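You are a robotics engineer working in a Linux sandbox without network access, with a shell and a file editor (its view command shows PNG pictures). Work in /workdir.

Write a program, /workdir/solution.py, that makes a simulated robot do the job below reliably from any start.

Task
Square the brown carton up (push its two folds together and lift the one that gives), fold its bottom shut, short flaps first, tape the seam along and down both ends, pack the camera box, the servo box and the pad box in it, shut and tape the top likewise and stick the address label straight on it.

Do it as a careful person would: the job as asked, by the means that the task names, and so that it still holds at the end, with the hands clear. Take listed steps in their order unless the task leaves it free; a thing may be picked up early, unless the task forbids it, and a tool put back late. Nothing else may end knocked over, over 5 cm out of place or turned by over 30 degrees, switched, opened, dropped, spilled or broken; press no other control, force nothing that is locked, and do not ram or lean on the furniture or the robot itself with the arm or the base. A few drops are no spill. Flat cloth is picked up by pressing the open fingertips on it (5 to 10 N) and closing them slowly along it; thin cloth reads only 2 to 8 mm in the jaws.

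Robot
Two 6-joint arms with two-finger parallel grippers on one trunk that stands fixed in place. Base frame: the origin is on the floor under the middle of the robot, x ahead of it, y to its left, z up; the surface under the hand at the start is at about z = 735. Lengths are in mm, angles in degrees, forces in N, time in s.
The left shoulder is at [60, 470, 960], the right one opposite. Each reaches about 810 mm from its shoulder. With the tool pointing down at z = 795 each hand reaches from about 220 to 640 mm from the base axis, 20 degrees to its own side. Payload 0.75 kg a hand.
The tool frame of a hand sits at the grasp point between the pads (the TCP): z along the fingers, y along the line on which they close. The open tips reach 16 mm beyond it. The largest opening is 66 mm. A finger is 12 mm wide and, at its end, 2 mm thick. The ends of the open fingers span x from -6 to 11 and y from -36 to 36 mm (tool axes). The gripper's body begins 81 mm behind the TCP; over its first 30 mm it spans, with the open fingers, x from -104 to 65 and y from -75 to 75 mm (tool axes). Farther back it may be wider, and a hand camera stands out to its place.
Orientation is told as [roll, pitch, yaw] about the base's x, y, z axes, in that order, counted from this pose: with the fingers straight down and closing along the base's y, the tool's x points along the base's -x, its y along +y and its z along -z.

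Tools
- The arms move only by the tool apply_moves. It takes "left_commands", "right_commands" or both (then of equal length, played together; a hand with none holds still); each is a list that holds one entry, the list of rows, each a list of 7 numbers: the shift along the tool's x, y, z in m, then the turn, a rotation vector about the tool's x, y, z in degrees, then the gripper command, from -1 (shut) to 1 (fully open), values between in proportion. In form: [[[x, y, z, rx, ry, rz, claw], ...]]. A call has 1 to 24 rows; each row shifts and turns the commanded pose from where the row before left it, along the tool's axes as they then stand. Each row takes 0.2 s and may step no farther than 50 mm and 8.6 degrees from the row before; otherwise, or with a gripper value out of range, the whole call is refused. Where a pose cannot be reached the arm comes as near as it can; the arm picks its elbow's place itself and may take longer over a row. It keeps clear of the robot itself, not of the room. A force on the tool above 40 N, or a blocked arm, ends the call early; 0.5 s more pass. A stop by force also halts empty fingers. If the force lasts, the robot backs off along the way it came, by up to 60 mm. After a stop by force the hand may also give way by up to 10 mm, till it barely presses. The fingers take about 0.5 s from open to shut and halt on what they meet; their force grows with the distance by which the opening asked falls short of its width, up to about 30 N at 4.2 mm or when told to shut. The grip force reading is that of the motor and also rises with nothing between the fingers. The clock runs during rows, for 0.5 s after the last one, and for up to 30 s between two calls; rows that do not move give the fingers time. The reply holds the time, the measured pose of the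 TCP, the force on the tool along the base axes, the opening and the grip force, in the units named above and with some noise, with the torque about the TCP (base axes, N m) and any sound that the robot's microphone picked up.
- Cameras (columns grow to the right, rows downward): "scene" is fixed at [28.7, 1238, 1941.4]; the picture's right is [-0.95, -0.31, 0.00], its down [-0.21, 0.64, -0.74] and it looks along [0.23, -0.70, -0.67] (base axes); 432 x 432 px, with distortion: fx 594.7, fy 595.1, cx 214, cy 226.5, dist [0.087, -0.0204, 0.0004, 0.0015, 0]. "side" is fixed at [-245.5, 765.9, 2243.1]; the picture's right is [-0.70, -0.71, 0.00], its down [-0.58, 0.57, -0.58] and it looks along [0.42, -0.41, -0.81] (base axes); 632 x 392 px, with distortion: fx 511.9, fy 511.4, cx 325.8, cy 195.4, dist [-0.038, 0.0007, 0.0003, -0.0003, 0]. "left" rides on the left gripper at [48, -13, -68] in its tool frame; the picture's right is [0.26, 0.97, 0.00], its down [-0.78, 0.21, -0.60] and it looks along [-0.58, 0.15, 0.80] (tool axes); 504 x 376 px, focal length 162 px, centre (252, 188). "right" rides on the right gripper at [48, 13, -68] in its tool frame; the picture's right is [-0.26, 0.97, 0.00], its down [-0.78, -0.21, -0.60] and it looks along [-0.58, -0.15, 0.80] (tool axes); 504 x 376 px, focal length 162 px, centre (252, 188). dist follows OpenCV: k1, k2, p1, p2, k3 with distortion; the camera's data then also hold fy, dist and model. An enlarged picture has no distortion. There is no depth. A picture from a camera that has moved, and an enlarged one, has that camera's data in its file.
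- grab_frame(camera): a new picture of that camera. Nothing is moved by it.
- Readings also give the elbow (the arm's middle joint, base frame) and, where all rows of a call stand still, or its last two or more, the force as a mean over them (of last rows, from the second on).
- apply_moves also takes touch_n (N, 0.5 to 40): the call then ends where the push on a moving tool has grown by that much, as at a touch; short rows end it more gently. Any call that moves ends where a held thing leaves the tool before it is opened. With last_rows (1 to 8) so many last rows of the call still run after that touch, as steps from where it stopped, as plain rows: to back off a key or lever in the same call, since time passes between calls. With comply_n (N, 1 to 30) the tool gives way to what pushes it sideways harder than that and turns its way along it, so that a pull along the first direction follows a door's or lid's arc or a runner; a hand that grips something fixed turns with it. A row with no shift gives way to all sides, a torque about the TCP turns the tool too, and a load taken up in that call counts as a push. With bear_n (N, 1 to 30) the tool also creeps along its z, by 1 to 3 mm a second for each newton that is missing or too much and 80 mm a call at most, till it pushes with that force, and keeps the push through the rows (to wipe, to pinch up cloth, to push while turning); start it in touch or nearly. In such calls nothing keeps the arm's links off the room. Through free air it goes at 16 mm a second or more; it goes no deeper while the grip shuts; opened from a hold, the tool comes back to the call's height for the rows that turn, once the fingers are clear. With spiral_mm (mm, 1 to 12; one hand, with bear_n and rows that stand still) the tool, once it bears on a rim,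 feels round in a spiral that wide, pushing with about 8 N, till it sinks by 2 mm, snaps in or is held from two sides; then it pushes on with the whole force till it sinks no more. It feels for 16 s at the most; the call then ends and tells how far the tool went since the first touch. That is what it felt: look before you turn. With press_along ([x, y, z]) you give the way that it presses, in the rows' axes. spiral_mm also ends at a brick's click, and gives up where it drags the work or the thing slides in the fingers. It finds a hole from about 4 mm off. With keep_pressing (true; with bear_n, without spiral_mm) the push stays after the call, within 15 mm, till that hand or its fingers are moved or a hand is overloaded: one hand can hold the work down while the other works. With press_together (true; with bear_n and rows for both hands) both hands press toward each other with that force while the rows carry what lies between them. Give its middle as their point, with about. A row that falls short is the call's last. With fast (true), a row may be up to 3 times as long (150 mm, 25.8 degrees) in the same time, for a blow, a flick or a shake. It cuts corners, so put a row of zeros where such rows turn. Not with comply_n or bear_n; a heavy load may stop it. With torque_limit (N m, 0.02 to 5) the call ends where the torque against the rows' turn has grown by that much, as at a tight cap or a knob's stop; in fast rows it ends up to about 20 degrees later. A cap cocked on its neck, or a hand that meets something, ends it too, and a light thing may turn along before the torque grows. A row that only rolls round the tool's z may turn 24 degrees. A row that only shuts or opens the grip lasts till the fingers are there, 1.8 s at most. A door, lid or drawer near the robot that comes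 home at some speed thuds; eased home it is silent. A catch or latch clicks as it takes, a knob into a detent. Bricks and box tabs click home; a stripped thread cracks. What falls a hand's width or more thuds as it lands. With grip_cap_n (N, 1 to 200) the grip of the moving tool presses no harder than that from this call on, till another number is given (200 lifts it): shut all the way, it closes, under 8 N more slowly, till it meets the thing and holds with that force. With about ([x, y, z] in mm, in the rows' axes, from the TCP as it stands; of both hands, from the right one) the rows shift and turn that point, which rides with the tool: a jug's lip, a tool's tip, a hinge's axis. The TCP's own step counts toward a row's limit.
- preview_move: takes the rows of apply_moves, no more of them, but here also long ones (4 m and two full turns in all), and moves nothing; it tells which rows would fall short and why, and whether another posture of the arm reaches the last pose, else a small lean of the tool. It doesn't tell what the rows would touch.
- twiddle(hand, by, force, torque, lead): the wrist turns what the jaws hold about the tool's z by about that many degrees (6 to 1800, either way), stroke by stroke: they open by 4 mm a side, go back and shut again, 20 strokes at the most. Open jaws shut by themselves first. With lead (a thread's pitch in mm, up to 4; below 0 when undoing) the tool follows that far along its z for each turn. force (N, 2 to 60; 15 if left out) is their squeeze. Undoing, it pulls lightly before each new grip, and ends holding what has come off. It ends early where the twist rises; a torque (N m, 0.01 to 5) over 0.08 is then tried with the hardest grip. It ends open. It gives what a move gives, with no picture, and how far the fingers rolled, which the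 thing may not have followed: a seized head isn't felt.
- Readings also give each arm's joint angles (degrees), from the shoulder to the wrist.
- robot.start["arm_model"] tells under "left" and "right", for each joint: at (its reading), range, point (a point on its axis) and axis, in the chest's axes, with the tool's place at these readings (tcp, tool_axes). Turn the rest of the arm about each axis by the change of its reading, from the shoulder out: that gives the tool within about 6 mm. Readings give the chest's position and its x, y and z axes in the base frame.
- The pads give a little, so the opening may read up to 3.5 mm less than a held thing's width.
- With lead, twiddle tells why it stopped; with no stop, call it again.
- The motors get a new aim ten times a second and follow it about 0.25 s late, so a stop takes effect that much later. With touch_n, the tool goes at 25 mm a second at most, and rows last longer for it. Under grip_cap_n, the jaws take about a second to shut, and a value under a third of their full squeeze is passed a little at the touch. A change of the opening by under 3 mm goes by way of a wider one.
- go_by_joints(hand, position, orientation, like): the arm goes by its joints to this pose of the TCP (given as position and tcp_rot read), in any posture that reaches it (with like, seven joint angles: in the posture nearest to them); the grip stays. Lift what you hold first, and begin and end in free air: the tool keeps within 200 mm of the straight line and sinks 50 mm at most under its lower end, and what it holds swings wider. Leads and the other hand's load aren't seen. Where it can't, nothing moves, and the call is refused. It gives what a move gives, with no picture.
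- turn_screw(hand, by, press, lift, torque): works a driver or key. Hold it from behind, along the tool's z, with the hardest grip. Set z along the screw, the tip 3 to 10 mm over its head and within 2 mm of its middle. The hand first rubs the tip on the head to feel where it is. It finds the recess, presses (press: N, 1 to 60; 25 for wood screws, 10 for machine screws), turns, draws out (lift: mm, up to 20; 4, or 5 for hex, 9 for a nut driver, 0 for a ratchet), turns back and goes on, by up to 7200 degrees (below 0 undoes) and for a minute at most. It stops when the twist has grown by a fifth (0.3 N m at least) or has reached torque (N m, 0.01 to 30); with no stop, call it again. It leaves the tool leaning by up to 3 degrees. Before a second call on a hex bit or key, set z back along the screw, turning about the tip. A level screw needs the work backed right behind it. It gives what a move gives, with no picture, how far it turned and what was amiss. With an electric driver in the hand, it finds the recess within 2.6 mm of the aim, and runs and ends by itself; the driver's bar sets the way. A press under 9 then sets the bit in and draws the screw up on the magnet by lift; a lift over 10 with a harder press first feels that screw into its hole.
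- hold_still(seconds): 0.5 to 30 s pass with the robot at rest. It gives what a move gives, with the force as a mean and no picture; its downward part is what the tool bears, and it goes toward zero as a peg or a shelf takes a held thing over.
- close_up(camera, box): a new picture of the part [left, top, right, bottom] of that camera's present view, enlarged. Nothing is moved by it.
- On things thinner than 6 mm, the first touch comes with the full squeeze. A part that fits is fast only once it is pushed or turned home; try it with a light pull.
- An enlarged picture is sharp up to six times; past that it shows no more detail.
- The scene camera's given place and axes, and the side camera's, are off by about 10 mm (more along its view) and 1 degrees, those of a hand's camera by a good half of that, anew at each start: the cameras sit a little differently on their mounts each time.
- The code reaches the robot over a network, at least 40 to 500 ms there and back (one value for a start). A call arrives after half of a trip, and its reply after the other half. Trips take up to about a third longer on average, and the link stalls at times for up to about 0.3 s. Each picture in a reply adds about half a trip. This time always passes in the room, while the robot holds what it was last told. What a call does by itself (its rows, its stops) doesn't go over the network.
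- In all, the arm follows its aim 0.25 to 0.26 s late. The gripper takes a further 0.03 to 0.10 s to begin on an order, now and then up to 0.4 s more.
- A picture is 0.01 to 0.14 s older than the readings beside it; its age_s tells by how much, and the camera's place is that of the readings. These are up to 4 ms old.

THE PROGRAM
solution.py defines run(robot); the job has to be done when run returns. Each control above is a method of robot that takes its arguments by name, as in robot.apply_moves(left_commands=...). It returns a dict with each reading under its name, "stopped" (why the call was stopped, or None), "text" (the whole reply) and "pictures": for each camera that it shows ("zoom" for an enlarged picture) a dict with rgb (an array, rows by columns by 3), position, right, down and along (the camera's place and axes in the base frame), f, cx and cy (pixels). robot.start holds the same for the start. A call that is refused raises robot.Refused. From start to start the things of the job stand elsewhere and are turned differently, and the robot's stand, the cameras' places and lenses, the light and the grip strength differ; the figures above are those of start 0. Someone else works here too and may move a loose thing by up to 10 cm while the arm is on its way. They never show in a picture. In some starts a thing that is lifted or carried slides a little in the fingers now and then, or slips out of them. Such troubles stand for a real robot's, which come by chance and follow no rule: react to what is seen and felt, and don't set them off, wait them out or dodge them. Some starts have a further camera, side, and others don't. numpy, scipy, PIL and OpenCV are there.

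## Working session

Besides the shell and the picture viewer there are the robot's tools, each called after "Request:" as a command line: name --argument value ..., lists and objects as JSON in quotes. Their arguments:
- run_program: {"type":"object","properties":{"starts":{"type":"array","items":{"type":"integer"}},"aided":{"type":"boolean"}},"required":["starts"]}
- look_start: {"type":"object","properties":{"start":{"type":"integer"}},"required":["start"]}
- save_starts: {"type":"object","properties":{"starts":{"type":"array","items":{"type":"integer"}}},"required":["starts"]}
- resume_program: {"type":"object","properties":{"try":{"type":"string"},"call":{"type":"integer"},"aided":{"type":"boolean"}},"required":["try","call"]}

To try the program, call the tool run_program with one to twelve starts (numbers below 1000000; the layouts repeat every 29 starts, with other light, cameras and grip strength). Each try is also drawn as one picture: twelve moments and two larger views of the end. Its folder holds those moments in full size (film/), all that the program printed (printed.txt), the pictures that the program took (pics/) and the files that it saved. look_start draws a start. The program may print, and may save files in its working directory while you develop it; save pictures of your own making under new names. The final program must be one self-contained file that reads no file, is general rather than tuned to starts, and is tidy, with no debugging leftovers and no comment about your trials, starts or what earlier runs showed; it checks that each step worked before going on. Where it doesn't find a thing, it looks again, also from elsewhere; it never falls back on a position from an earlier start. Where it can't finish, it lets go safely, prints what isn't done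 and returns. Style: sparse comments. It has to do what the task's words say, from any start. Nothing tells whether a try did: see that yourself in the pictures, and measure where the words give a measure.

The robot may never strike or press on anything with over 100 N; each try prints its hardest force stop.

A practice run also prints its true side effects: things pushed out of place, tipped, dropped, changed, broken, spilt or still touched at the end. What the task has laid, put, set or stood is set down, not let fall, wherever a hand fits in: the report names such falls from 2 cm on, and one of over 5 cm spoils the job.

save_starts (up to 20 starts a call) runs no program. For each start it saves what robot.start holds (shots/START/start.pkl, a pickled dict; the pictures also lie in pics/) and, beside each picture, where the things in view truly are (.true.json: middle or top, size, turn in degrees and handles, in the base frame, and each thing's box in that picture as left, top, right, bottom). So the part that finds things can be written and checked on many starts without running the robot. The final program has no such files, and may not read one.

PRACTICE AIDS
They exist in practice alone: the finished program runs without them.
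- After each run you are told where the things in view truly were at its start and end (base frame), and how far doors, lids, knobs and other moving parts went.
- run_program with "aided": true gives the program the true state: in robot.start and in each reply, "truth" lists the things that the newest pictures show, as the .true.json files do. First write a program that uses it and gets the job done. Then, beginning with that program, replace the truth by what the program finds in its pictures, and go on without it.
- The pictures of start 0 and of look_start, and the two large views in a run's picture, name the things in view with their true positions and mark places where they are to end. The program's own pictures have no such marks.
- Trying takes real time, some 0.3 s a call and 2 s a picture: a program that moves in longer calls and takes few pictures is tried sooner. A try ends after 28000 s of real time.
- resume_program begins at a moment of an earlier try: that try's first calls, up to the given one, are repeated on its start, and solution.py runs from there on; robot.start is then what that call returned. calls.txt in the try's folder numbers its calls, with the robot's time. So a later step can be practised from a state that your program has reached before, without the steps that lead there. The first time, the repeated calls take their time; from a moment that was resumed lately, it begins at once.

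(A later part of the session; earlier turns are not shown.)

```bash
cd /workdir && cat dev/src/a_geometry.py dev/src/b_vision.py
```

```text
"""Makes up a carton, packs three boxes in it, tapes it shut and labels it. Units: mm, degrees, N."""
import re
from contextlib import suppress
from itertools import compress, product
from typing import Callable, NamedTuple

import cv2
import numpy as np
from scipy import ndimage
from scipy.spatial.transform import Rotation

LEFT, RIGHT = 'left', 'right'
SIDE = {LEFT: 1, RIGHT: -1}
OTHER = {LEFT: RIGHT, RIGHT: LEFT}
EX, EY, EZ = np.eye(3)
ZERO = np.zeros(3)
TABLE = 735.0
norm = np.linalg.norm


class Trouble(Exception):
    """A step did not go as planned."""


class Refusal(Trouble):
    """The robot turned a call down, and nothing moved."""


# ---------------------------------------------------------------- geometry

def vec(*values):
    return np.array(values, float)


def unit(v):
    return v / norm(v)


def sin(angle):
    return np.sin(np.radians(angle))


def cos(angle):
    return np.cos(np.radians(angle))


def level(heading):
    return vec(cos(heading), sin(heading), 0)


def heading(v):
    return np.degrees(np.arctan2(v[1], v[0]))


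def wrap(angle, period=360):
    return (angle + period / 2) % period - period / 2


def turn(rotation_vector):
    return cv2.Rodrigues(np.radians(rotation_vector))[0]


def turn_between(R0, R1):
    return np.degrees(Rotation.from_matrix(R0.T @ R1).as_rotvec())


def leaning(direction, angle):
    """Straight down, swung toward a level direction."""
    return direction * sin(angle) - EZ * cos(angle)


def aim(z, x):
    y = unit(np.cross(z, x))
    return np.c_[np.cross(y, unit(z)), y, unit(z)]


class Frame(NamedTuple):
    """A level frame with the axes e (along) and w (across, to the left of e)."""
    x: float
    y: float
    yaw: float
    z: float = TABLE

    @property
    def e(self):
        return level(self.yaw)

    @property
    def w(self):
        return level(self.yaw + 90)

    @property
    def R(self):
        return turn(self.yaw * EZ)

    def at(self, along=0, across=0, up=0):
        return vec(self.x, self.y, self.z + up) + along * self.e + across * self.w

    def shifted(self, along, across=0, yaw=0):
        return Frame(*self.at(along, across)[:2], self.yaw + yaw, self.z)

    def toward(self, other, share):
        return Frame(*(vec(*self) + share * (vec(*other) - vec(*self))))

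    def near(self, other, mm, degrees):
        return np.hypot(self.x - other.x, self.y - other.y) < mm and abs(wrap(self.yaw - other.yaw, 180)) < degrees


class Pose(NamedTuple):
    """Where a hand is to be, its opening (None keeps it) and the force that it is to exert."""
    hand: str
    p: np.ndarray
    R: np.ndarray
    jaw: float = None
    push: np.ndarray = ZERO

    def moved(self, shift):
        return self._replace(p=self.p + shift, push=ZERO)

    def opened(self, jaw):
        return self._replace(jaw=jaw)


TIP = vec(2.5, 0, 16)


def fingertip(hand, point, R, normal=ZERO, jaw=0, force=0):
    """The pose whose fingertips touch a surface with this outward normal."""
    stand_off = 5.1 * abs(normal @ R[:, 0]) + 2 * abs(normal @ R[:, 1])
    return Pose(hand, point + stand_off * normal - R @ TIP, R, jaw, -force * normal)


# ---------------------------------------------------------------- kinematics

UPPER_ARM, FOREARM, HAND = vec(59.55, 0, 300), 300.0, 200.0
LOWEST, HIGHEST = vec(-175, -104, 2, -175, -105, -175), vec(175, 70, 178, 175, 126, 175)
FLANGE = np.array([EZ, EY, -EX])
DOWN = np.diag([-1.0, 1.0, -1.0])


def shoulder(hand):
    return vec(60, 470 * SIDE[hand], 960)


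def chain(hand, q):
    """The tool's place and axes, and the axis and a pivot of each joint."""
    mirror = -SIDE[hand]
    R1 = turn(mirror * q[0] * EZ)
    R3 = R1 @ turn((q[1] + q[2] - 90) * EY)
    R4 = R3 @ turn(mirror * q[3] * EX)
    R6 = R4 @ turn(q[4] * EY) @ turn(mirror * q[5] * EX)
    base = shoulder(hand)
    elbow = base + R1 @ turn(q[1] * EY) @ UPPER_ARM
    wrist = elbow + FOREARM * R3[:, 0]
    axes = np.array([mirror * EZ, R1[:, 1], R1[:, 1], mirror * R3[:, 0], R4[:, 1], mirror * R6[:, 0]])
    return wrist + HAND * R6[:, 0], R6 @ FLANGE, axes, np.array([base, base, elbow, wrist, wrist, wrist])


def forward(hand, q):
    return Pose(hand, *chain(hand, q)[:2])


def wrist_reach(pose):
    return pose.p - HAND * pose.R[:, 2] - shoulder(pose.hand)


def postures(pose):
    """Both sets of joint angles that give a pose; out of reach, the arm is stretched toward it."""
    mirror, reach, upper = -SIDE[pose.hand], wrist_reach(pose), norm(UPPER_ARM)
    out, yaw = norm(reach[:2]), heading(reach)
    corner = (upper ** 2 + reach @ reach - FOREARM ** 2) / (2 * upper * norm(reach))
    lean = heading((reach[2], out)) - np.degrees(np.arccos(np.clip(corner, -1, 1)))
    slope = lean + wrap(heading((reach[2] - upper * cos(lean), out - upper * sin(lean))) - lean)
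    lift = lean - heading(UPPER_ARM[::-2])
    M = (turn(yaw * EZ) @ turn((slope - 90) * EY)).T @ pose.R @ FLANGE.T
    twist, bend, roll = heading((-M[2, 0], M[1, 0])), np.degrees(np.arccos(np.clip(M[0, 0], -1, 1))), heading(M[0, :0:-1])
    return [vec(mirror * yaw, lift, slope - lift, mirror * wrap(twist + flip), sign * bend, mirror * wrap(roll + flip))
            for flip, sign in ((0, 1), (180, -1))]


def inverse(pose, near):
    options = postures(pose)
    for q in options:
        q[3:] = near[3:] + wrap(q[3:] - near[3:])
    return min(options, key=lambda q: np.abs(q - near).sum())


def headroom(q):
    return min((q - LOWEST).min(), (HIGHEST - q).min())


def easiest_posture(path):
    """How far a path of poses keeps from joint limits and singularities, and the posture to begin it in."""
    steps = [path[0]]
    for a, b in zip(path, path[1:]):
        swing = turn_between(a.R, b.R)
        count = int(max(norm(b.p - a.p) / 60, norm(swing) / 15)) + 1
        steps += [Pose(a.hand, a.p + t * (b.p - a.p), a.R @ turn(t * swing)) for t in np.arange(1, count + 1) / count]
    rated = []
    for first in postures(path[0]):
        q, ease = first, 40
        for pose in steps:
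            q = inverse(pose, q)
            ease = min(ease, headroom(q), abs(q[4]) - 5, (600 - norm(wrist_reach(pose))) / 2)
        rated.append((ease, first))
    return max(rated, key=lambda r: r[0])


def easiest(options, legs):
    """The first option that leaves the arms enough freedom, or else the most; legs gives its poses for one or both."""
    return max(options, key=lambda option: min(18, *(easiest_posture(path)[0] for path in zip(*legs(option)))))


def within_reach(pose, axis=None, limit=588):
    """Leans the hand about its fingertips, if need be about a given axis, till the arm reaches it."""
    tip = pose.p + pose.R @ TIP
    for _ in range(45):
        reach = wrist_reach(pose)
        if norm(reach) < limit:
            break
        about = np.cross(pose.R[:, 2], reach)
        R = turn(unit(about) if axis is None else np.sign(about @ axis) * axis) @ pose.R
        pose = pose._replace(p=tip - R @ TIP, R=R)
    return pose


def torques(axes, pivots, point, force):
    return (axes * np.cross(point - pivots, force)).sum(1) / 1000


def levers(hand, q):
    """The joint torques of a unit weight each at the elbow, the wrist and the gripper."""
    p, R, axes, pivots = chain(hand, q)
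    masses = (pivots[2], 2), (pivots[3], 3), (p - R @ vec(10, 0, 100), 6)
    return sum(torques(axes, pivots, point, -EZ) * (np.arange(6) < joints) for point, joints in masses)


# ---------------------------------------------------------------- shapes

class Solid:
    """A block or a disc about its own origin, with points and tangents along its edges."""

    def __init__(self, outline, height, step, is_round=False):
        count = len(outline)
        self.is_round = is_round
        self.corners = np.array([(x, y, z) for z in (-height / 2, height / 2) for x, y in outline])
        self.half = np.abs(self.corners).max(0)
        edges = [(k + i, k + (i + 1) % count) for k in (0, count) for i in range(count)]
        points, tangents = [], []
        for a, b in self.corners[edges + [(i, i + count) for i in range(count)]]:
            pieces = round(norm(b - a) / step)
            points += [a + (b - a) * (i + .5) / pieces for i in range(pieces)]
            tangents += [unit(b - a)] * pieces
        self.points, self.tangents = np.array(points), np.array(tangents)

    def distance(self, points):
        beyond = np.abs(points) - self.half
        if self.is_round:
            beyond = np.stack([norm(points[..., :2], axis=-1) - self.half[0], beyond[..., 2]], -1)
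        return norm(np.maximum(beyond, 0), axis=-1) + np.minimum(beyond.max(-1), 0)


def block(x, y, z, step=10):
    return Solid(vec((-x, -y), (x, -y), (x, y), (-x, y)) / 2, z, step)


def disc(radius, height, step=8):
    return Solid([radius * level(a)[:2] for a in range(0, 360, 12)], height, step, True)


def placed(parts, R, origin):
    """A shape is a list of parts: (solid, axes, middle)."""
    return [(solid, R @ axes, origin + R @ middle) for solid, axes, middle in parts]


def upright(solid, *middle):
    return solid, np.eye(3), vec(*middle)


def edge_points(parts):
    return np.vstack([solid.points @ axes.T + middle for solid, axes, middle in parts])


def distance(parts, points):
    return np.min([solid.distance((points - middle) @ axes) for solid, axes, middle in parts], 0)


CARD, FLAP, LONG, SHORT = 3.5, 76, 220, 150
END, FLANK = LONG / 2 + CARD / 2, SHORT / 2 + CARD / 2
RIM_BOTTOM_UP, RIM_UPRIGHT = TABLE + 176.5, TABLE + 102.5
WALLS = block(LONG, CARD, 101, 12), block(SHORT, CARD, 94, 12)
FLAPS = block(LONG - 3, CARD, FLAP, 12), block(SHORT - 8, CARD, FLAP, 12)


def carton(shear, upper, lower):
    """The tube along z. Walls count anticlockwise from the long one at -y; a flap folded inward is at 90."""
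    parts, corner = [], -LONG / 2 * EX - SHORT / 2 * level(shear)
    for i, direction in enumerate((0, shear, 180, 180 + shear)):
        wall, axes = WALLS[i % 2], turn(direction * EZ)
        middle = corner + axes @ vec(wall.half[0], -CARD / 2, 0)
        corner = corner + 2 * wall.half[0] * axes[:, 0]
        parts.append((wall, axes, middle))
        for end, angle in ((1, upper[i]), (-1, lower[i])):
            flap = axes @ turn(-end * angle * EX)
            parts.append((FLAPS[i % 2], flap, middle + end * (wall.half[2] * EZ + FLAP / 2 * flap[:, 2])))
    return parts


def lying_carton(x):
    """x: the middle and heading of the wall on the table, and the angle of the short walls."""
    frame, shear = Frame(*x[:3]), x[3]
    middle = frame.at(SHORT / 2 * cos(shear), 0, CARD + SHORT / 2 * sin(shear))
    return placed(carton(shear, [0] * 4, [0] * 4), np.c_[frame.e, EZ, -frame.w], middle)


def standing_carton(x, rim):
    """x: middle, heading, shear and the angles of the upper flaps."""
    frame, lower = Frame(*x[:3], rim), 90 * (rim == RIM_UPRIGHT)
    return placed(carton(x[3], x[4:], [lower] * 4), frame.R, frame.at(up=-50.5))


GUN_HEIGHT, LABEL_HEIGHT = TABLE + 29, TABLE + 75
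GUN_RED = [upright(block(129, 20.5, 28, 14), -87, -17, -1.4), upright(block(4, 20.6, 28.1, 3), -149.6, -17, -1.4),
           upright(disc(38.3, 3, 4), 38, 10.5, 23.4)]
GUN_BODY = [GUN_RED[0], upright(disc(53, 58, 12), 38, 10.5, 0), upright(block(75, 45, 56, 12), 116.5, -40, 0)]
GUN_GRIP, GUN_ROLLER, GUN_NOSE = vec(-35, -16.5, -6), vec(142, -49, 0), vec(150, -49, -29)
GUN_IN_HAND = np.diag([1.0, -1.0, -1.0])
LABEL = [upright(block(100, 76, .3, 5), 0, 0, 0)]
FEEDER = [upright(block(120, 118, 75), 33, 0, -37.5)]
STAND = [upright(block(370, 1200, 100, 100), 0, 0, 783)]
BOXES = {'camera box': (90, 52, 34), 'servo box': (75, 45, 40), 'pad box': (65, 42, 32)}
GRIPPER = [upright(block(56, 150, 30, 20), 0, 0, -96), upright(block(17, 44, 20, 20), 56.5, 0, -80),
           upright(block(49, 42, 40, 20), -79.5, 0, -115), upright(block(60, 70, 110, 25), 0, 0, -165)]
FINGERS = [upright(block(24, 50, 97, 25), 2.5, 0, -32.5)]
GRIPPER_POINTS = np.vstack([edge_points(GRIPPER)] + [solid.corners + middle for solid, _, middle in GRIPPER])


def hand_points(pose):
    gap = 33 if pose.jaw is None else pose.jaw / 2
    fingers = [TIP + (x * (5.1 + .2 * back), y * (gap + 2 + .41 * back), -back)
               for back, x, y in product((0, 20, 40, 60), (-1, 1), (-1, 1))]
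    return np.vstack([GRIPPER_POINTS, fingers]) @ pose.R.T + pose.p


# ---------------------------------------------------------------- colours

def tint(rgb):
    rgb = rgb + 3
    total = rgb.sum(-1)
    return (rgb[..., 0] - rgb[..., 2]) / total, rgb[..., 1] / total - 1 / 3, total


def brown(rgb):
    warm, green, total = tint(rgb)
    return (warm > .085) & (green > -.05) & (green < .04) & (total > 90)


def blue(rgb):
    warm, green, total = tint(rgb)
    return (warm < -.06) & (np.abs(green + .005) < .025) & (total > 90)


def red(rgb):
    warm, green, total = tint(rgb)
    pure = rgb[..., 1] - rgb[..., 2] < .25 * (rgb[..., 0] - rgb[..., 2])
    return (warm > .14) & (green < -.05) & pure & (total > 60)


def rosy(rgb):
    """Red, even in glare."""
    r, g, b = np.moveaxis(rgb, -1, 0)
    return (r - g > .12 * r + 5) & (g - b < .3 * (r - b))


def teal(rgb):
    warm, green, total = tint(rgb)
    return (warm < -.12) & (green > .04) & (total > 50)


def purple(rgb):
    warm, green, total = tint(rgb)
    return (warm < -.1) & (green < -.05) & (total > 50)


def white(rgb):
    warm, green, total = tint(rgb)
    return (np.abs(warm - .01) < .06) & (np.abs(green) < .025) & (total > 430)


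def black(rgb):
    return (rgb.sum(-1) < 200) & (np.ptp(rgb, axis=-1) < 8 + .2 * rgb.max(-1))


def either(*colours):
    return lambda rgb: np.any([colour(rgb) for colour in colours], 0)


def neither(*colours):
    return lambda rgb: ~np.any([colour(rgb) for colour in colours], 0)


class Look(NamedTuple):
    """A thing's telling colour, and the colours inside and outside its outline."""
    colour: Callable
    inside: Callable
    outside: Callable


FLAT_LOOK = Look(brown, brown, blue)
CARTON_LOOK = Look(brown, brown, neither(brown, black))
GUN_LOOK = Look(red, red, neither(red, black))
HELD_GUN_LOOK = Look(rosy, rosy, neither(rosy))
LABEL_LOOK = Look(white, white, neither(white))
BOX_LOOKS = {name: Look(colour, either(colour, white), either(blue, brown))
             for name, colour in zip(BOXES, (teal, purple, red))}


# ---------------------------------------------------------------- vision

FIXED_ERRORS = [12, 12, 12, 1, 1, 1]
ARM_ERRORS = [5, 5, 5, .6, .6, .6, .8, .6, .5, 3, 1.5, 3]
PICTURE_ERRORS = [.7, .7, .7, .1, .1, .1]
CELL = 5
GRID = np.stack(np.meshgrid(np.arange(150, 950, CELL), np.arange(-700, 750, CELL), [0.0], indexing='ij'), -1)[:, :, 0]


class Rig:
    """Corrections to each camera's mount (shift, turn) and, for the hands, to the joint readings."""

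    def __init__(self, cameras):
        self.slots, self.spread = {}, []
        for camera in cameras:
            errors = ARM_ERRORS if camera in SIDE else FIXED_ERRORS
            self.slots[camera] = slice(len(self.spread), len(self.spread) + len(errors))
            self.spread = self.spread + errors
        self.values = np.zeros(len(self.spread))

    def __getitem__(self, camera):
        return self.values[self.slots[camera]]


class View:
    """A picture and the corrected place of its camera."""

    def __init__(self, rig, camera, picture, joints=None):
        self.rig, self.camera, self.joints = rig, camera, joints
        self.rgb = picture['rgb'].astype('f4')
        self.size = vec(*self.rgb.shape[1::-1])
        self.focal, self.centre = float(picture['f']), vec(picture['cx'], picture['cy']) - .5
        u, _, v = np.linalg.svd(np.c_[picture['right'], picture['down'], picture['along']])
        p, R = (ZERO, np.eye(3)) if joints is None else chain(camera, joints)[:2]
        self.mount = R.T @ (vec(*picture['position']) - p), R.T @ u @ v
        self.place(np.zeros(6))

    def place(self, slack):
        errors, self.slack = self.rig[self.camera], slack
        self.carrier = (ZERO, np.eye(3)) if self.joints is None else chain(self.camera, self.joints + errors[6:])
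        p, R = self.carrier[:2]
        self.position = p + R @ (self.mount[0] + errors[:3]) + slack[:3]
        self.R = turn(slack[3:]) @ R @ turn(errors[3:6]) @ self.mount[1]

    def jacobian(self):
        """How the camera shifts and turns with the rig's values."""
        J = np.zeros((6, len(self.rig.values)))
        own = J[:, self.rig.slots[self.camera]]
        own[:3, :3] = own[3:, 3:6] = self.carrier[1]
        if self.joints is not None:
            axes, pivots = self.carrier[2:]
            own[:, 6:] = np.c_[np.radians(np.cross(axes, self.position - pivots)), axes].T
        return J

    def project(self, points):
        d = (points - self.position) @ self.R
        return d[..., :2] / np.maximum(d[..., 2:], 1) * self.focal + self.centre, d[..., 2]

    def sample(self, pixels):
        flat = pixels.reshape(-1, pixels.shape[-2], 2).astype('f4')
        rgb = cv2.remap(self.rgb, flat[..., 0], flat[..., 1], cv2.INTER_LINEAR, borderValue=0)
        return rgb.reshape(*pixels.shape[:-1], 3)

    def colours(self, points):
        return self.sample(self.project(points)[0])

    def outline(self, parts):
        """The indices of the edge points on the silhouette, their pixels, outward normals and depths."""
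        points = edge_points(parts)
        pixels, depth = self.project(points)
        along = self.project(points + np.vstack([solid.tangents @ axes.T for solid, axes, _ in parts]))[0] - pixels
        seen = np.flatnonzero((depth > 25) & (pixels > 2).all(1) & (pixels < self.size - 3).all(1))
        normals = along[seen, ::-1] * vec(1, -1) / np.maximum(norm(along[seen], axis=1, keepdims=True), 1e-9)
        probes = pixels[seen] + vec(.2, 3, -.2, -3)[:, None, None] * normals
        covered = np.zeros(probes.shape[:2], bool)
        for solid, axes, middle in parts:
            corners, z = self.project(np.vstack([solid.corners, solid.points]) @ axes.T + middle)
            corners = corners[z > 15] if z.min() < 15 else corners[:len(solid.corners)]
            if len(corners) > 2:
                hull = corners[cv2.convexHull(corners.astype('f4'), returnPoints=False)[:, 0]]
                inward = (np.roll(hull, -1, 0) - hull)[:, ::-1] * vec(-1, 1)
                covered |= (probes @ inward.T >= (hull * inward).sum(1)).all(-1)
        ahead, behind = covered[:2].any(0), covered[2:].any(0)
        normals[ahead] *= -1
        on = ahead != behind
        return seen[on], pixels[seen[on]], normals[on], depth[seen[on]]

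    def match(self, parts, look, reach):
        """The silhouette points that have a fitting colour edge within reach, its pixels and its normals."""
        index, pixels, normals, depth = self.outline(parts)
        self.expected = len(index)
        if not len(index):
            return index, pixels, normals
        reach = (reach * self.focal / depth)[:, None]
        step = np.maximum(reach / 14, .7)
        rgb = self.sample(pixels[:, None] + (np.arange(-17, 18) * step)[..., None] * normals[:, None])
        away = np.abs(np.arange(-14, 15)) * step / (reach + 1)
        score = norm(rgb[:, 2:-4] - rgb[:, 4:-2], axis=2) * (1 - .4 * away) * (away < 1)
        score *= look.inside(rgb[:, :-6]) & look.outside(rgb[:, 6:])
        rows, best = np.arange(len(index)), score.argmax(1)
        ramp = rgb[rows[:, None], best[:, None] + np.arange(7)] - rgb[rows, best + 6][:, None]
        share = np.clip((ramp * ramp[:, :1]).sum(2) / np.maximum((ramp[:, :1] ** 2).sum(2), 1), 0, 1)
        edge = pixels + (best - 17.5 + share.sum(1))[:, None] * step * normals
        found = score[rows, best] > 8
        return index[found], edge[found], normals[found]


def fit(views, shape, look, guess, spread, reaches=(16, 8, 4, 2.5), rig=None):
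    """Fits the parameters of a shape, and the rig if given, to the edges in the views.

    Returns them with the share of the outline that each view confirms."""
    guess, x, count = vec(*guess), vec(*guess), len(guess)
    shared = count + (len(rig.values) if rig else 0)
    prior = np.r_[spread, rig.spread if rig else [], PICTURE_ERRORS * len(views)] ** -2.0
    for view in views:
        view.place(np.zeros(6))
    for reach in reaches:
        matches = [view.match(shape(x), look, reach) for view in views]
        for _ in range(3):
            points = edge_points(shape(x))
            slopes = np.stack([edge_points(shape(x + .01 * d)) - points for d in np.eye(count)], -1) / .01
            normal, support = np.diag(prior), np.zeros(len(views))
            gradient = prior * np.concatenate([x - guess, rig.values if rig else []] + [v.slack for v in views])
            for i, (view, (index, edge, across)) in enumerate(zip(views, matches)):
                pixels, depth = view.project(points[index])
                miss, scale = ((pixels - edge) * across).sum(1), view.focal / depth
                pull = np.c_[across * view.focal, -((pixels - view.centre) * across).sum(1)] / depth[:, None] @ view.R.T
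                camera = -np.c_[pull, np.radians(np.cross(points[index] - view.position, pull))]
                J = np.c_[np.einsum('ni,nij->nj', pull, slopes[index]), camera @ view.jacobian()[:, :shared - count], camera]
                weight = 1 / (np.maximum(.5, reach / 5 * scale) ** 2 + miss ** 2)
                at = np.r_[:shared, shared + 6 * i:shared + 6 * i + 6]
                normal[np.ix_(at, at)] += J.T @ (J * weight[:, None])
                gradient[at] += J.T @ (weight * miss)
                support[i] = (np.abs(miss) < 2 * scale).sum() / max(view.expected, 20)
            step = -np.linalg.solve(normal, gradient)
            x += step[:count]
            if rig:
                rig.values += step[count:shared]
            for view, change in zip(views, step[shared:].reshape(-1, 6)):
                view.place(view.slack + change)
    return x, support


def strip_contrast(view, middle, normal, across):
    """How much redder a strip through a point of the carton is than the card beside it."""
    view.place(np.zeros(6))
    if unit(view.position - middle) @ normal < .15:
        return 0
    line = middle + np.linspace(-10, 10, 5)[:, None] * np.cross(across, normal)
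    strip, card = (view.colours(line + vec(*offsets)[:, None, None] * across).reshape(-1, 3)
                   for offsets in ((-12, -6, 6, 12), (-52, -42, 42, 52)))
    if brown(card).mean() < .5:
        return 0
    redness = [np.median((rgb[:, 0] - rgb[:, 1]) / (rgb[:, :2].sum(1) + 6)) for rgb in (strip, card[brown(card)])]
    return redness[0] - redness[1]


def search(views, shape, look, yaws, near, allowed):
    """The place (x, y, yaw) in the allowed cells where a shape's shadow best covers its colour."""
    plane = GRID + near[2] * EZ
    seen = [view.colours(plane) for view in views]
    seen = [.6 * look.inside(rgb).astype('f4') + .4 * look.colour(rgb).astype('f4') for rgb in seen]
    best = []
    for yaw in yaws:
        parts = shape(vec(near[0], near[1], yaw))
        score = np.zeros(plane.shape[:2], 'f4')
        for view, mask in zip(views, seen):
            stamp = np.zeros((141, 141), 'u1')
            for solid, axes, middle in parts:
                rays = solid.corners @ axes.T + middle - view.position
                shadow = view.position + rays * (near[2] - view.position[2]) / np.minimum(rays[:, 2:], -20)
                cv2.fillConvexPoly(stamp, cv2.convexHull(((shadow - near)[:, 1::-1] / CELL + 70.5).astype('i4')), 1)
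            kernel = (2.0 * stamp - cv2.dilate(stamp, np.ones((7, 7), 'u1'))) / max(stamp.sum(), 1)
            score += cv2.filter2D(mask, -1, kernel.astype('f4'), borderType=cv2.BORDER_CONSTANT)
        cell = np.unravel_index(np.where(allowed, score, -9).argmax(), score.shape)
        best.append((score[cell], *plane[cell][:2], yaw))
    return vec(*max(best)[1:])
```

```bash
cd /workdir && cat dev/src/c_motion.py dev/src/d_poses.py
```

```text
# ---------------------------------------------------------------- motion

GIVE = vec(.35, .28, .12, .8, .3, 4)  # degrees per N m
DETOURS = (12, 0), (25, 0), (12, 25), (25, 25), (25, 50), (40, 50)


def claw(opening):
    return float(np.clip(opening / 33 - 1, -1, 1))


def between(q0, q1, step):
    count = int(np.abs(q1 - q0).max() / step) + 1
    return [q0 + t * (q1 - q0) for t in np.arange(1, count + 1) / count]


class Arm:
    """Turns true joint angles into commands that allow for the joints' offsets, sag and friction."""

    def __init__(self, hand, rig):
        self.hand, self.rig = hand, rig
        self.jaw, self.weight, self.contact = 66, 0, TIP
        self.way = np.zeros(6)

    def restart(self, q, command):
        self.q, self.command, self.trim, self.push = q, command, np.zeros(6), ZERO

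    @property
    def goal(self):
        return forward(self.hand, self.q)._replace(jaw=self.jaw, push=self.push)

    def solve(self, pose, near):
        q = inverse(pose, near)
        if headroom(q) < 0 or norm(forward(self.hand, q).p - pose.p) > 2:
            raise Trouble(f'the {self.hand} hand cannot reach {pose.p.round()}')
        return q

    def corrected(self):
        p, R, axes, pivots = chain(self.hand, self.q)
        own, load = levers(self.hand, self.q), torques(axes, pivots, p + 60 * R[:, 0], -self.weight * EZ)
        sag = own * vec(0, 1.05, .5, 5, 3, 0) + vec(.04, .2, .1, 0, -.08, .1) + GIVE * load
        friction = vec(.22, .4 + .75 * abs(own[1]) + .13 * abs(load[1]), .5, .22, .32, .3)
        lead = GIVE * torques(axes, pivots, p + R @ self.contact, self.push)
        q = self.q - self.rig[self.hand][6:] - sag + friction * self.way + self.trim + lead
        return np.clip(q, LOWEST + .3, HIGHEST - .3)

    def row(self, q, jaw, push):
        self.way = np.clip(self.way + (q - self.q) / .15, -1, 1)
        self.trim *= np.exp(-np.abs(q - self.q) / 10)
        self.q, self.jaw, self.push = q, jaw, push
        was, to = self.command, forward(self.hand, self.corrected())
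        shift, swing = was.R.T @ (to.p - was.p), turn_between(was.R, to.R)
        shift, swing = shift / max(1, norm(shift) / 49.5), swing / max(1, norm(swing) / 8.55)
        self.command = Pose(self.hand, was.p + was.R @ shift, was.R @ turn(swing))
        return [*(shift / 1000).tolist(), *swing.tolist(), claw(jaw)]


class Body:
    """The robot's arms and cameras."""

    def __init__(self, robot):
        self.robot, self.reply, self.heard = robot, robot.start, []
        pictures = robot.start['pictures']
        self.rig = Rig(dict.fromkeys([*SIDE, *pictures]))
        self.fixed = [View(self.rig, camera, pictures[camera]) for camera in pictures if camera not in SIDE]
        self.arms = {hand: Arm(hand, self.rig) for hand in SIDE}
        self.restart()

    def call(self, control, **arguments):
        try:
            reply = getattr(self.robot, control)(**arguments)
        except self.robot.Refused as refusal:
            raise Refusal(str(refusal))
        self.reply = {**self.reply, **reply}
        for sounds in re.findall(r'heard: (.*)', reply['text']):
            self.heard += re.findall(r'\w+', sounds)
        return reply

    def reading(self, hand):
        R = Rotation.from_euler('xyz', self.reply[hand + '_tcp_rot'], degrees=True).as_matrix() @ DOWN
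        return Pose(hand, vec(*self.reply[hand + '_position']), R)

    def read_joints(self, hand):
        return inverse(self.reading(hand), np.delete(vec(*self.reply[hand + '_joint angles']), 2))

    def joints(self, hand):
        return self.read_joints(hand) + self.rig[hand][6:]

    def pose(self, hand):
        return forward(hand, self.joints(hand))

    def opening(self, hand):
        return self.reply[hand + '_opening']

    def restart(self):
        for hand, arm in self.arms.items():
            arm.restart(self.joints(hand), self.reading(hand))

    def check(self, hands):
        if self.reply['stopped']:
            self.restart()
            raise Trouble(self.reply['stopped'])
        for hand in hands:
            if norm(self.pose(hand).p - self.arms[hand].goal.p) > 35:
                raise Trouble(f'the {hand} hand is held back')

    def send(self, tracks):
        for i in range(0, max(map(len, tracks.values())), 24):
            self.call('apply_moves', **{hand + '_commands': [[self.arms[hand].row(*step) for step in track[i:i + 24]]]
                                        for hand, track in tracks.items()})
            self.check(tracks)

    def go(self, *legs, speed=150):
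        """Moves in straight lines; a leg is one pose, or a list of one for each hand."""
        legs = [[leg] if isinstance(leg, Pose) else leg for leg in legs]
        now = {pose.hand: self.arms[pose.hand].goal for leg in legs for pose in leg}
        joints, tracks = {hand: self.arms[hand].q for hand in now}, {hand: [] for hand in now}
        for leg in legs:
            to = {**now, **{pose.hand: pose.opened(now[pose.hand].jaw) if pose.jaw is None else pose for pose in leg}}
            swing = {hand: turn_between(now[hand].R, to[hand].R) for hand in now}
            count = 1 + int(max(max(norm(to[hand].p - was.p) / (.2 * speed), norm(swing[hand]) / min(7, speed / 12),
                                    norm(to[hand].push - was.push) / 4) for hand, was in now.items()))
            for t in np.arange(1, count + 1) / count:
                poses = [Pose(hand, was.p + t * (to[hand].p - was.p), was.R @ turn(t * swing[hand])) for hand, was in now.items()]
                solved = {pose.hand: self.arms[pose.hand].solve(pose, joints[pose.hand]) for pose in poses}
                rows = 1 + int(max(np.abs(solved[hand] - joints[hand]).max() for hand in now) / 10)
                for (hand, was), k in product(now.items(), np.arange(1, rows + 1) / rows):
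                    push = was.push + t * (to[hand].push - was.push)
                    tracks[hand].append((joints[hand] + k * (solved[hand] - joints[hand]), to[hand].jaw, push))
                joints = solved
            now = to
        self.send(tracks)

    def swing(self, hand, *stops):
        """Moves by the joints through postures, smoothly enough for a load."""
        track = [self.arms[hand].q]
        for q in stops:
            poses = [forward(hand, track[-1] + t * (q - track[-1])) for t in np.linspace(0, 1, 9)]
            rows = 8 * max(max(norm(a.p - b.p) / 40, norm(turn_between(a.R, b.R)) / 7.5) for a, b in zip(poses, poses[1:]))
            track += between(track[-1], q, min(10, np.abs(q - track[-1]).max() / (rows + 1) + .01))
        self.send({hand: [(q, self.arms[hand].jaw, ZERO) for q in track[1:]]})

    def jump(self, hand, q):
        arm = self.arms[hand]
        was = dict(vars(arm))
        arm.way = np.sign(q - self.joints(hand))
        arm.restart(q, None)
        like = arm.corrected()
        arm.command = forward(hand, like)
        angles = Rotation.from_matrix(arm.command.R @ DOWN).as_euler('xyz', degrees=True)
        try:
            self.call('go_by_joints', hand=hand, position=arm.command.p.tolist(), orientation=angles.tolist(),
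                      like=np.insert(like, 2, 0).tolist())
        except Refusal:
            vars(arm).update(was)
            return False
        self.check([hand])
        return True

    def travel(self, hand, goal, gap):
        """Moves the empty hand to a posture, by a detour where the direct way passes too near to things."""
        arm, other = self.arms[hand], self.arms[OTHER[hand]].goal
        start, other_hand = arm.q, placed(GRIPPER, other.R, other.p)

        def room(joints):
            points = np.vstack([hand_points(forward(hand, q).opened(arm.jaw)) for q in joints])
            return min(gap(points).min(), distance(other_hand, points).min() - 15, points[:, 2].min() - TABLE)

        routes = [[goal]] + [[q - vec(out, lift, 0, 0, 0, 0) for q in (start, goal)] + [goal] for lift, out in DETOURS]
        wanted, rated = min(30, .8 * room([start, goal]) - 2), []
        for route in routes:
            rated.append((room([q for a, b in zip([start] + route, route) for q in between(a, b, 4)]), route))
            if rated[-1][0] >= wanted:
                break
        for stop in max(rated, key=lambda r: r[0])[1]:
            there = np.abs(stop - arm.q).max() < .5
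            for stride in 100, 360, 40:
                there = there or all(self.jump(hand, q) for q in between(arm.q, stop, stride))
            if not there:
                self.swing(hand, stop)

    def trim(self, *hands):
        """Lets the next moves make up for what the free hands now lack of their goals."""
        for hand in hands:
            self.arms[hand].trim += .9 * (self.arms[hand].q - self.joints(hand))

    def jaws(self, hand, opening):
        arm = self.arms[hand]
        self.send({hand: [(arm.q, opening, arm.push)] * 4})
        return self.opening(hand)

    def wait(self, seconds):
        self.call('hold_still', seconds=seconds)

    def view(self, hand):
        picture = self.call('grab_frame', camera=hand)['pictures'][hand]
        return View(self.rig, hand, picture, self.read_joints(hand))

    def look(self, point, radius, hands=SIDE):
        """Views from the hands, and of the place from each fixed camera that has it in its picture."""
        views = [self.view(hand) for hand in hands]
        for wide in self.fixed:
            wide.place(np.zeros(6))
            pixel, depth = wide.project(point)
            low, high = (np.clip(pixel + k * radius * wide.focal / depth, 0, wide.size) for k in (-1, 1))
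            if (high - low).min() > 30:
                zoom = self.call('close_up', camera=wide.camera, box=[int(v) for v in (*low, *high)])
                views.append(View(self.rig, wide.camera, zoom['pictures']['zoom']))
        return views


# ---------------------------------------------------------------- the bench

class Kind(NamedTuple):
    """A loose thing: its shape for each way it may lie, its bulk, its origin's height and the hand on its side."""
    shapes: list
    bulk: list
    z: float
    look: Look
    yaws: range
    hand: str


def box_kind(name, length, width, height):
    flat = [upright(block(length, width, height, 5), 0, 0, 0)]
    on_edge = [upright(block(length, height, width, 5), 0, 0, (width - height) / 2)]
    return Kind([flat, on_edge], flat, TABLE + height / 2, BOX_LOOKS[name], range(0, 180, 12), LEFT)


FLAT = placed(lying_carton((0, 0, 0, 2)), np.eye(3), -TABLE * EZ)
KINDS = {'carton': Kind([FLAT], [upright(block(377, 253, 12, 25), 75, 0, 6)], TABLE, FLAT_LOOK, range(-176, 0, 8), LEFT),
         'tape gun': Kind([GUN_RED], GUN_BODY, GUN_HEIGHT, GUN_LOOK, range(-180, 180, 10), RIGHT),
         'label': Kind([LABEL], FEEDER, LABEL_HEIGHT, LABEL_LOOK, range(-90, 90, 10), RIGHT),
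         **{name: box_kind(name, *size) for name, size in BOXES.items()}}


def put(parts, frame):
    return placed(parts, frame.R, frame.at())


class Bench:
    """The room that things take up. Till it is mapped, the table counts as full."""

    def __init__(self):
        self.field, self.edge = None, None
        self.bulk = {'robot': STAND,
                     'unknown': [upright(block(800, 1500, 90, 100), 600, 0, 780),
                                 upright(block(400, 1500, 300, 100), 790, 0, 880)]}

    def map(self, views):
        """Where no view shows the table and no known thing lies, something stands that rises away from its foot."""
        del self.bulk['unknown']
        table = GRID + TABLE * EZ
        votes = sum(blue(view.colours(table)) * (1 if view.camera in SIDE else 2) for view in views)
        profile = np.median(votes[:, np.abs(GRID[0, :, 1]) < 450], axis=1)
        self.edge = GRID[(profile > .35 * profile.max()).argmax(), 0, 0]
        taken = (votes < 2) & (self.gap(table + 15 * EZ) > 25) & (GRID[..., 0] > self.edge + 20)
        taken = ndimage.binary_opening(taken, iterations=2, border_value=1)
        height = taken * np.minimum(25 + 2 * CELL * ndimage.distance_transform_edt(taken), 280)
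        self.field = ndimage.distance_transform_edt(height[::2, ::2, None] <= np.arange(0, 400, 2 * CELL), 2 * CELL)

    def gap(self, points, *ignored):
        gaps = distance([part for name, parts in self.bulk.items() if name not in ignored for part in parts], points)
        if self.field is None:
            return gaps
        cells = np.moveaxis(points - GRID[0, 0] - TABLE * EZ, -1, 0) / (2 * CELL)
        return np.minimum(gaps, ndimage.map_coordinates(self.field, cells, order=1, mode='nearest') - CELL)


# ---------------------------------------------------------------- poses

def resting(hand):
    return Pose(hand, vec(330, 320 * SIDE[hand], 1040), aim(vec(.05, -.76 * SIDE[hand], -.65), -EX))


def lookout(hand, x=340, y=340):
    return Pose(hand, vec(x, y * SIDE[hand], 1020), aim(leaning(EX, 15), -EX))


def inspecting(rim):
    """The right hand where it sees the carton's top and far end."""
    p = rim.at(215, -150, 130)
    return Pose(RIGHT, p, aim(rim.at(80, 0, -40) - p, -EX))


def calibration_postures(hand, target, gap):
    """Postures of wide variety that look at the target, each followed by the one nearest to it."""
    random, found = np.random.default_rng(0), []
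    while len(found) < 12:
        p = vec(random.uniform(280, 520), target[1] + SIDE[hand] * random.uniform(-120, 380), random.uniform(880, 1030))
        z = unit(target - p + vec(*random.normal(0, 50, 2), 0))
        pose = Pose(hand, p, aim(z, level(random.uniform(0, 360))))
        q = postures(pose)[int(random.random() < .3)]
        if z[2] < -.35 and min(headroom(q), abs(q[4]) - 4, q[2] - 20) > 10 and gap(hand_points(pose)).min() > 25:
            found.append(q)
    ordered = [postures(lookout(hand))[0]]
    while found:
        ordered.append(found.pop(int(np.argmin([norm(q - ordered[-1]) for q in found]))))
    return ordered[1:]


def pressing(hand, point, force=0, jaw=0):
    """Fingertips on a level surface, the hand leaning toward its shoulder."""
    away = level(heading(point - shoulder(hand)))
    R = within_reach(fingertip(hand, point, aim(leaning(away, 10), -away)), limit=575).R
    return fingertip(hand, point, R, EZ, jaw, force)


def dragging(flat, up, force=0):
    return [pressing(hand, flat.at(along, 0, top + up), force) for hand, along, top in ((LEFT, -60, 9), (RIGHT, 190, 12.5))]


def stopping(flat, hand, angle, inward=0, climb=30):
    """The fingertip that keeps the carton from sliding; it climbs as the wall next to it rises."""
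    share = np.clip((angle - 40) / 45, 0, 1)
    R = aim(leaning(flat.e, 25 + 18 * share), -flat.w * SIDE[hand])
    along, up = climb * share * level(angle)[:2]
    return fingertip(hand, flat.at(inward - LONG / 2 + along, 0, .5 + up), R, EZ)


def lifting(flat, hand, angle, off=0):
    """The fingertip under the wall that ends in the fold that gives."""
    radial, normal = flat.e * cos(angle) + EZ * sin(angle), flat.e * sin(angle) - EZ * cos(angle)
    R = aim(leaning(-flat.e, 30 + 35 * np.clip((angle - 45) / 90, 0, 1)), flat.e)
    return fingertip(hand, flat.at(LONG / 2 + 5, 0, CARD) + 140 * radial + (CARD + off) * normal, R, normal)


def straddling(flat, hand, slant, angle, force=0, off=0):
    """The fingertips on either side of the tube's upper corner, parting as it widens, pressing along its wall."""
    radial, outward = (flat.e * cos(a) + EZ * sin(a) for a in (angle, angle / 2))
    rise, half_gap, _ = turn(angle / 2 * EZ) @ vec(-22, -CARD, 0)
    point = flat.at(LONG / 2, 0, CARD) + SHORT * radial + (rise + off) * outward
    back, jaw = flat.w * SIDE[hand], 4 * round(-half_gap / 2)
    return fingertip(hand, point, aim(-outward - slant * back, back), jaw=jaw)._replace(push=-force * radial)


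def shearing(flat, hand, angle, up, force=0):
    """The fingertips on the wall that lies on top, where they do not tip the tube."""
    point = flat.at(SHORT * cos(angle) + 55, 0, 2 * CARD + SHORT * sin(angle) + up)
    return fingertip(hand, point, aim(leaning(flat.e, 30), -flat.w * SIDE[hand]), EZ, 0, force)


def clamping(middle, roll, gap, force=0):
    """Both open hands against the short walls, rolled about the carton's length."""
    poses = []
    for hand in SIDE:
        inward = middle.e * SIDE[hand]
        R = turn(roll * middle.e) @ aim(leaning(inward, 63), EZ * SIDE[hand])
        poses.append(fingertip(hand, middle.at() - (LONG / 2 + CARD + gap) * inward, R, -inward, 66, force))
    return poses


def tucking(rim, hand, inside, up, lean=12):
    """The fingertips at the short flap on the hand's side, so far inside of its hinge and above it."""
    inward = rim.e * SIDE[hand]
    point = rim.at(0, -8 * (rim.z == RIM_UPRIGHT), up - CARD) - (END - inside) * inward
    return within_reach(fingertip(hand, point, aim(leaning(inward, lean), -rim.w)), rim.e, 590)


def on_long_flap(rim, hand, R, angle, radius, face):
    """A fingertip on the outer (1) or inner (-1) face of the long flap on the hand's side."""
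    inward = -rim.w * SIDE[hand]
    radial, normal = inward * sin(angle) + EZ * cos(angle), face * (EZ * sin(angle) - inward * cos(angle))
    return fingertip(hand, rim.at() - FLANK * inward + radius * radial + 2 * normal, R, normal)


def folding(rim, angle, radius=55):
    return [on_long_flap(rim, LEFT, aim(leaning(level(rim.yaw - 40), 50), -EZ), angle, radius, 1),
            on_long_flap(rim, RIGHT, aim(leaning(level(rim.yaw + 70), 30), EZ), angle, radius, 1)]


def spreading(rim, angle, radius=52):
    axes = {hand: aim(leaning(-rim.w * SIDE[hand], 10), level(rim.yaw + x)) for hand, x in ((LEFT, -90), (RIGHT, 105))}
    return [within_reach(on_long_flap(rim, hand, R, angle, radius, -1)) for hand, R in axes.items()]


def pinching(rim, angle, off, jaw):
    """The left hand at the free edge of the long flap on its side."""
    flap = turn(angle * rim.e)
    return Pose(LEFT, rim.at(-60, FLANK) + (56.5 + off) * flap @ EZ, flap @ aim(leaning(rim.e, 50), -EZ), jaw)


def flipping(middle, roll, tilt, gap, force=0):
    """The left fingertips as a pivot on one long wall, the open right hand turning the other."""
    w, reach = middle.w, SHORT / 2 + CARD + gap
    pivot = aim(leaning(level(middle.yaw - 65), 54), -middle.e)
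    crank = turn((roll + 20) * w) @ aim(leaning(w, 90 - tilt), EZ)
    return [fingertip(LEFT, middle.at(0, reach), pivot, w, 0, force),
            fingertip(RIGHT, middle.at(0, -reach), crank, -w, 66, force)]


def on_top(rim, along, across, up):
    return rim.at(along, across, CARD / 2 + up)


def holding(rim, up, force=0):
    """The open left hand on both long flaps."""
    return fingertip(LEFT, on_top(rim, -45, 0, up), aim(leaning(level(rim.yaw - 10), 27), -EZ), EZ, 66, force)


def steadying(rim, up, force=0):
    """The left fingertips on the top, beside the tape."""
    return dabbing(rim, 28, 48, up, force)


class Grip(NamedTuple):
    """A held thing's axes and origin in the tool's frame."""
    R: np.ndarray
    p: np.ndarray

    def pose(self, hand, R, origin, jaw=None):
        """The hand's pose that gives the thing these axes and this origin."""
        tool = R @ self.R.T
        return Pose(hand, origin - tool @ self.p, tool, jaw)

    def slid(self, x, z, pitch, twist=0):
        R = turn(vec(0, pitch, twist))
        return Grip(R @ self.R, R @ self.p + vec(x, 0, z))


GUN_GRIPPED = Grip(GUN_IN_HAND, -GUN_IN_HAND @ GUN_GRIP)
GUN_WEIGHT = 4.2
# The roller's stations: along the carton, above its top, and the gun's lean.
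FAR_END, NEAR_END = (145, -50, -30), (-125, -50, 56)
CUTTING = (-145, -50, 48), (-160, -50, 38), (-175, -50, 30), (-190, -50, 24), (-205, -50, 20), (-220, -35, 15), (-230, -10, 10)
WRIST_OVER = vec(25, -5, 105, -25, 10, -20)


def sag(grip):
    """How far the gun's nose has tilted down in the fingers."""
    return heading(grip.R[::2, 0])


def laying_down(rest, grip, share, up=0):
    """The upright hand, with the gun's nose on the table and a share of its sag about the fingertips still left."""
    back = turn(sag(grip) * EY)
    true = Grip(back @ grip.R, back @ (grip.p - TIP) + TIP)
    nose, down = true.p + true.R @ GUN_NOSE - TIP, true.pose(RIGHT, rest.R, rest.at(up=up))
    return down.moved(down.R @ (nose - turn(-share * max(sag(grip), 0) * EY) @ nose))


def rolling(rim, grip, along, up, lean, push=ZERO, twist=0):
    """The gun upright with its roller's axis at a place over the seam; twist makes up for the pads' give."""
    ahead = rim.e * sin(lean) - EZ * cos(lean)
    R = np.c_[ahead, np.cross(ahead, rim.w), -rim.w]
    pose = grip.pose(RIGHT, R, on_top(rim, along, 0, up) - R @ GUN_ROLLER)
    return pose._replace(R=turn(-twist * rim.w) @ pose.R, push=push)


def carried_points(pose, grip, parts):
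    return edge_points(placed(placed(parts, *grip), pose.R, pose.p))


# A box's inner face along the carton, its middle across it, and the hand's lean away from the nearer wall.
SEATS = {'camera box': (5, 10, 0), 'servo box': (-7.5, -36.5, 10), 'pad box': (-9, 41.5, -10)}
FLOOR = TABLE + 2 * CARD


def box_grips(name):
    lean, height = turn(SEATS[name][2] * EY), BOXES[name][2]
    tools = [lean @ DOWN @ turn(roll * EZ) for roll in (0, 180)]
    return [Grip(tool.T, -tool.T @ vec(0, 0, height / 2 + 1)) for tool in tools]


def packing(rim, name, grip, width):
    """From over the carton's side down to the box's seat."""
    face, across, _ = SEATS[name]
    along, seat = face + np.sign(face) * width / 2, FLOOR + BOXES[name][2] / 2 + .5 - rim.z
    places = (-15, 120, 105), (-10, 0, 95), (.4 * along, .6 * across, seat + 62), (along, across, seat + 46), (along, across, seat)
    return [within_reach(grip.pose(LEFT, turn((rim.yaw + 90) * EZ), rim.at(*place)), limit=594) for place in places]


def peering(rim):
    return within_reach(Pose(LEFT, rim.at(-10, 0, 115), turn((rim.yaw + 90) * EZ) @ DOWN, 66))


LABEL_SEAT = 0, -32
# The fingertips' way from the label's seat: along, up, lean and opening.
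LAYING = ((-22, 130), (-22, 80), (-25, 55), (-34, 37, 55), (-37, 24, 52), (-38, 18, 50), (-38, 17, 50, 10),
          (-60, 18, 50), (-72, 24, 50), (-72, 80, 50))


def label_seat(rim):
    return rim.shifted(*LABEL_SEAT)._replace(z=rim.z + CARD / 2)


def label_pinch(label, roll, along, up, lean=58, jaw=None):
    """The right hand at the near edge of a label, its jaws above and below it."""
    R = aim(leaning(label.e, lean) * cos(40) + label.w * sin(40), label.w) @ turn(roll * EZ)
    return fingertip(RIGHT, label.at(along, 0, up), R, jaw=jaw)


def peeling(label, roll):
    """To the label's edge and away with it; near the robot's stand, the hand comes in more steeply."""
    lean = max((58, 46, 36, 28), key=lambda a: min(4, distance(STAND, hand_points(label_pinch(label, roll, -62, 0, a))).min()))
    places = (-75, 70, lean, 24), (-62, 0, lean), (-40, 0, lean), (-60, 12, lean), (-80, 60, lean), (-80, 130)
    return [label_pinch(label, roll, *at) for at in places]


def dabbing(rim, along, across, up, force=0):
    point = on_top(rim, along, across, up)
    R = within_reach(fingertip(LEFT, point, aim(leaning(level(rim.yaw - 60), 34), -EZ)), limit=580).R
    return fingertip(LEFT, point, R, EZ, 0, force)
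```

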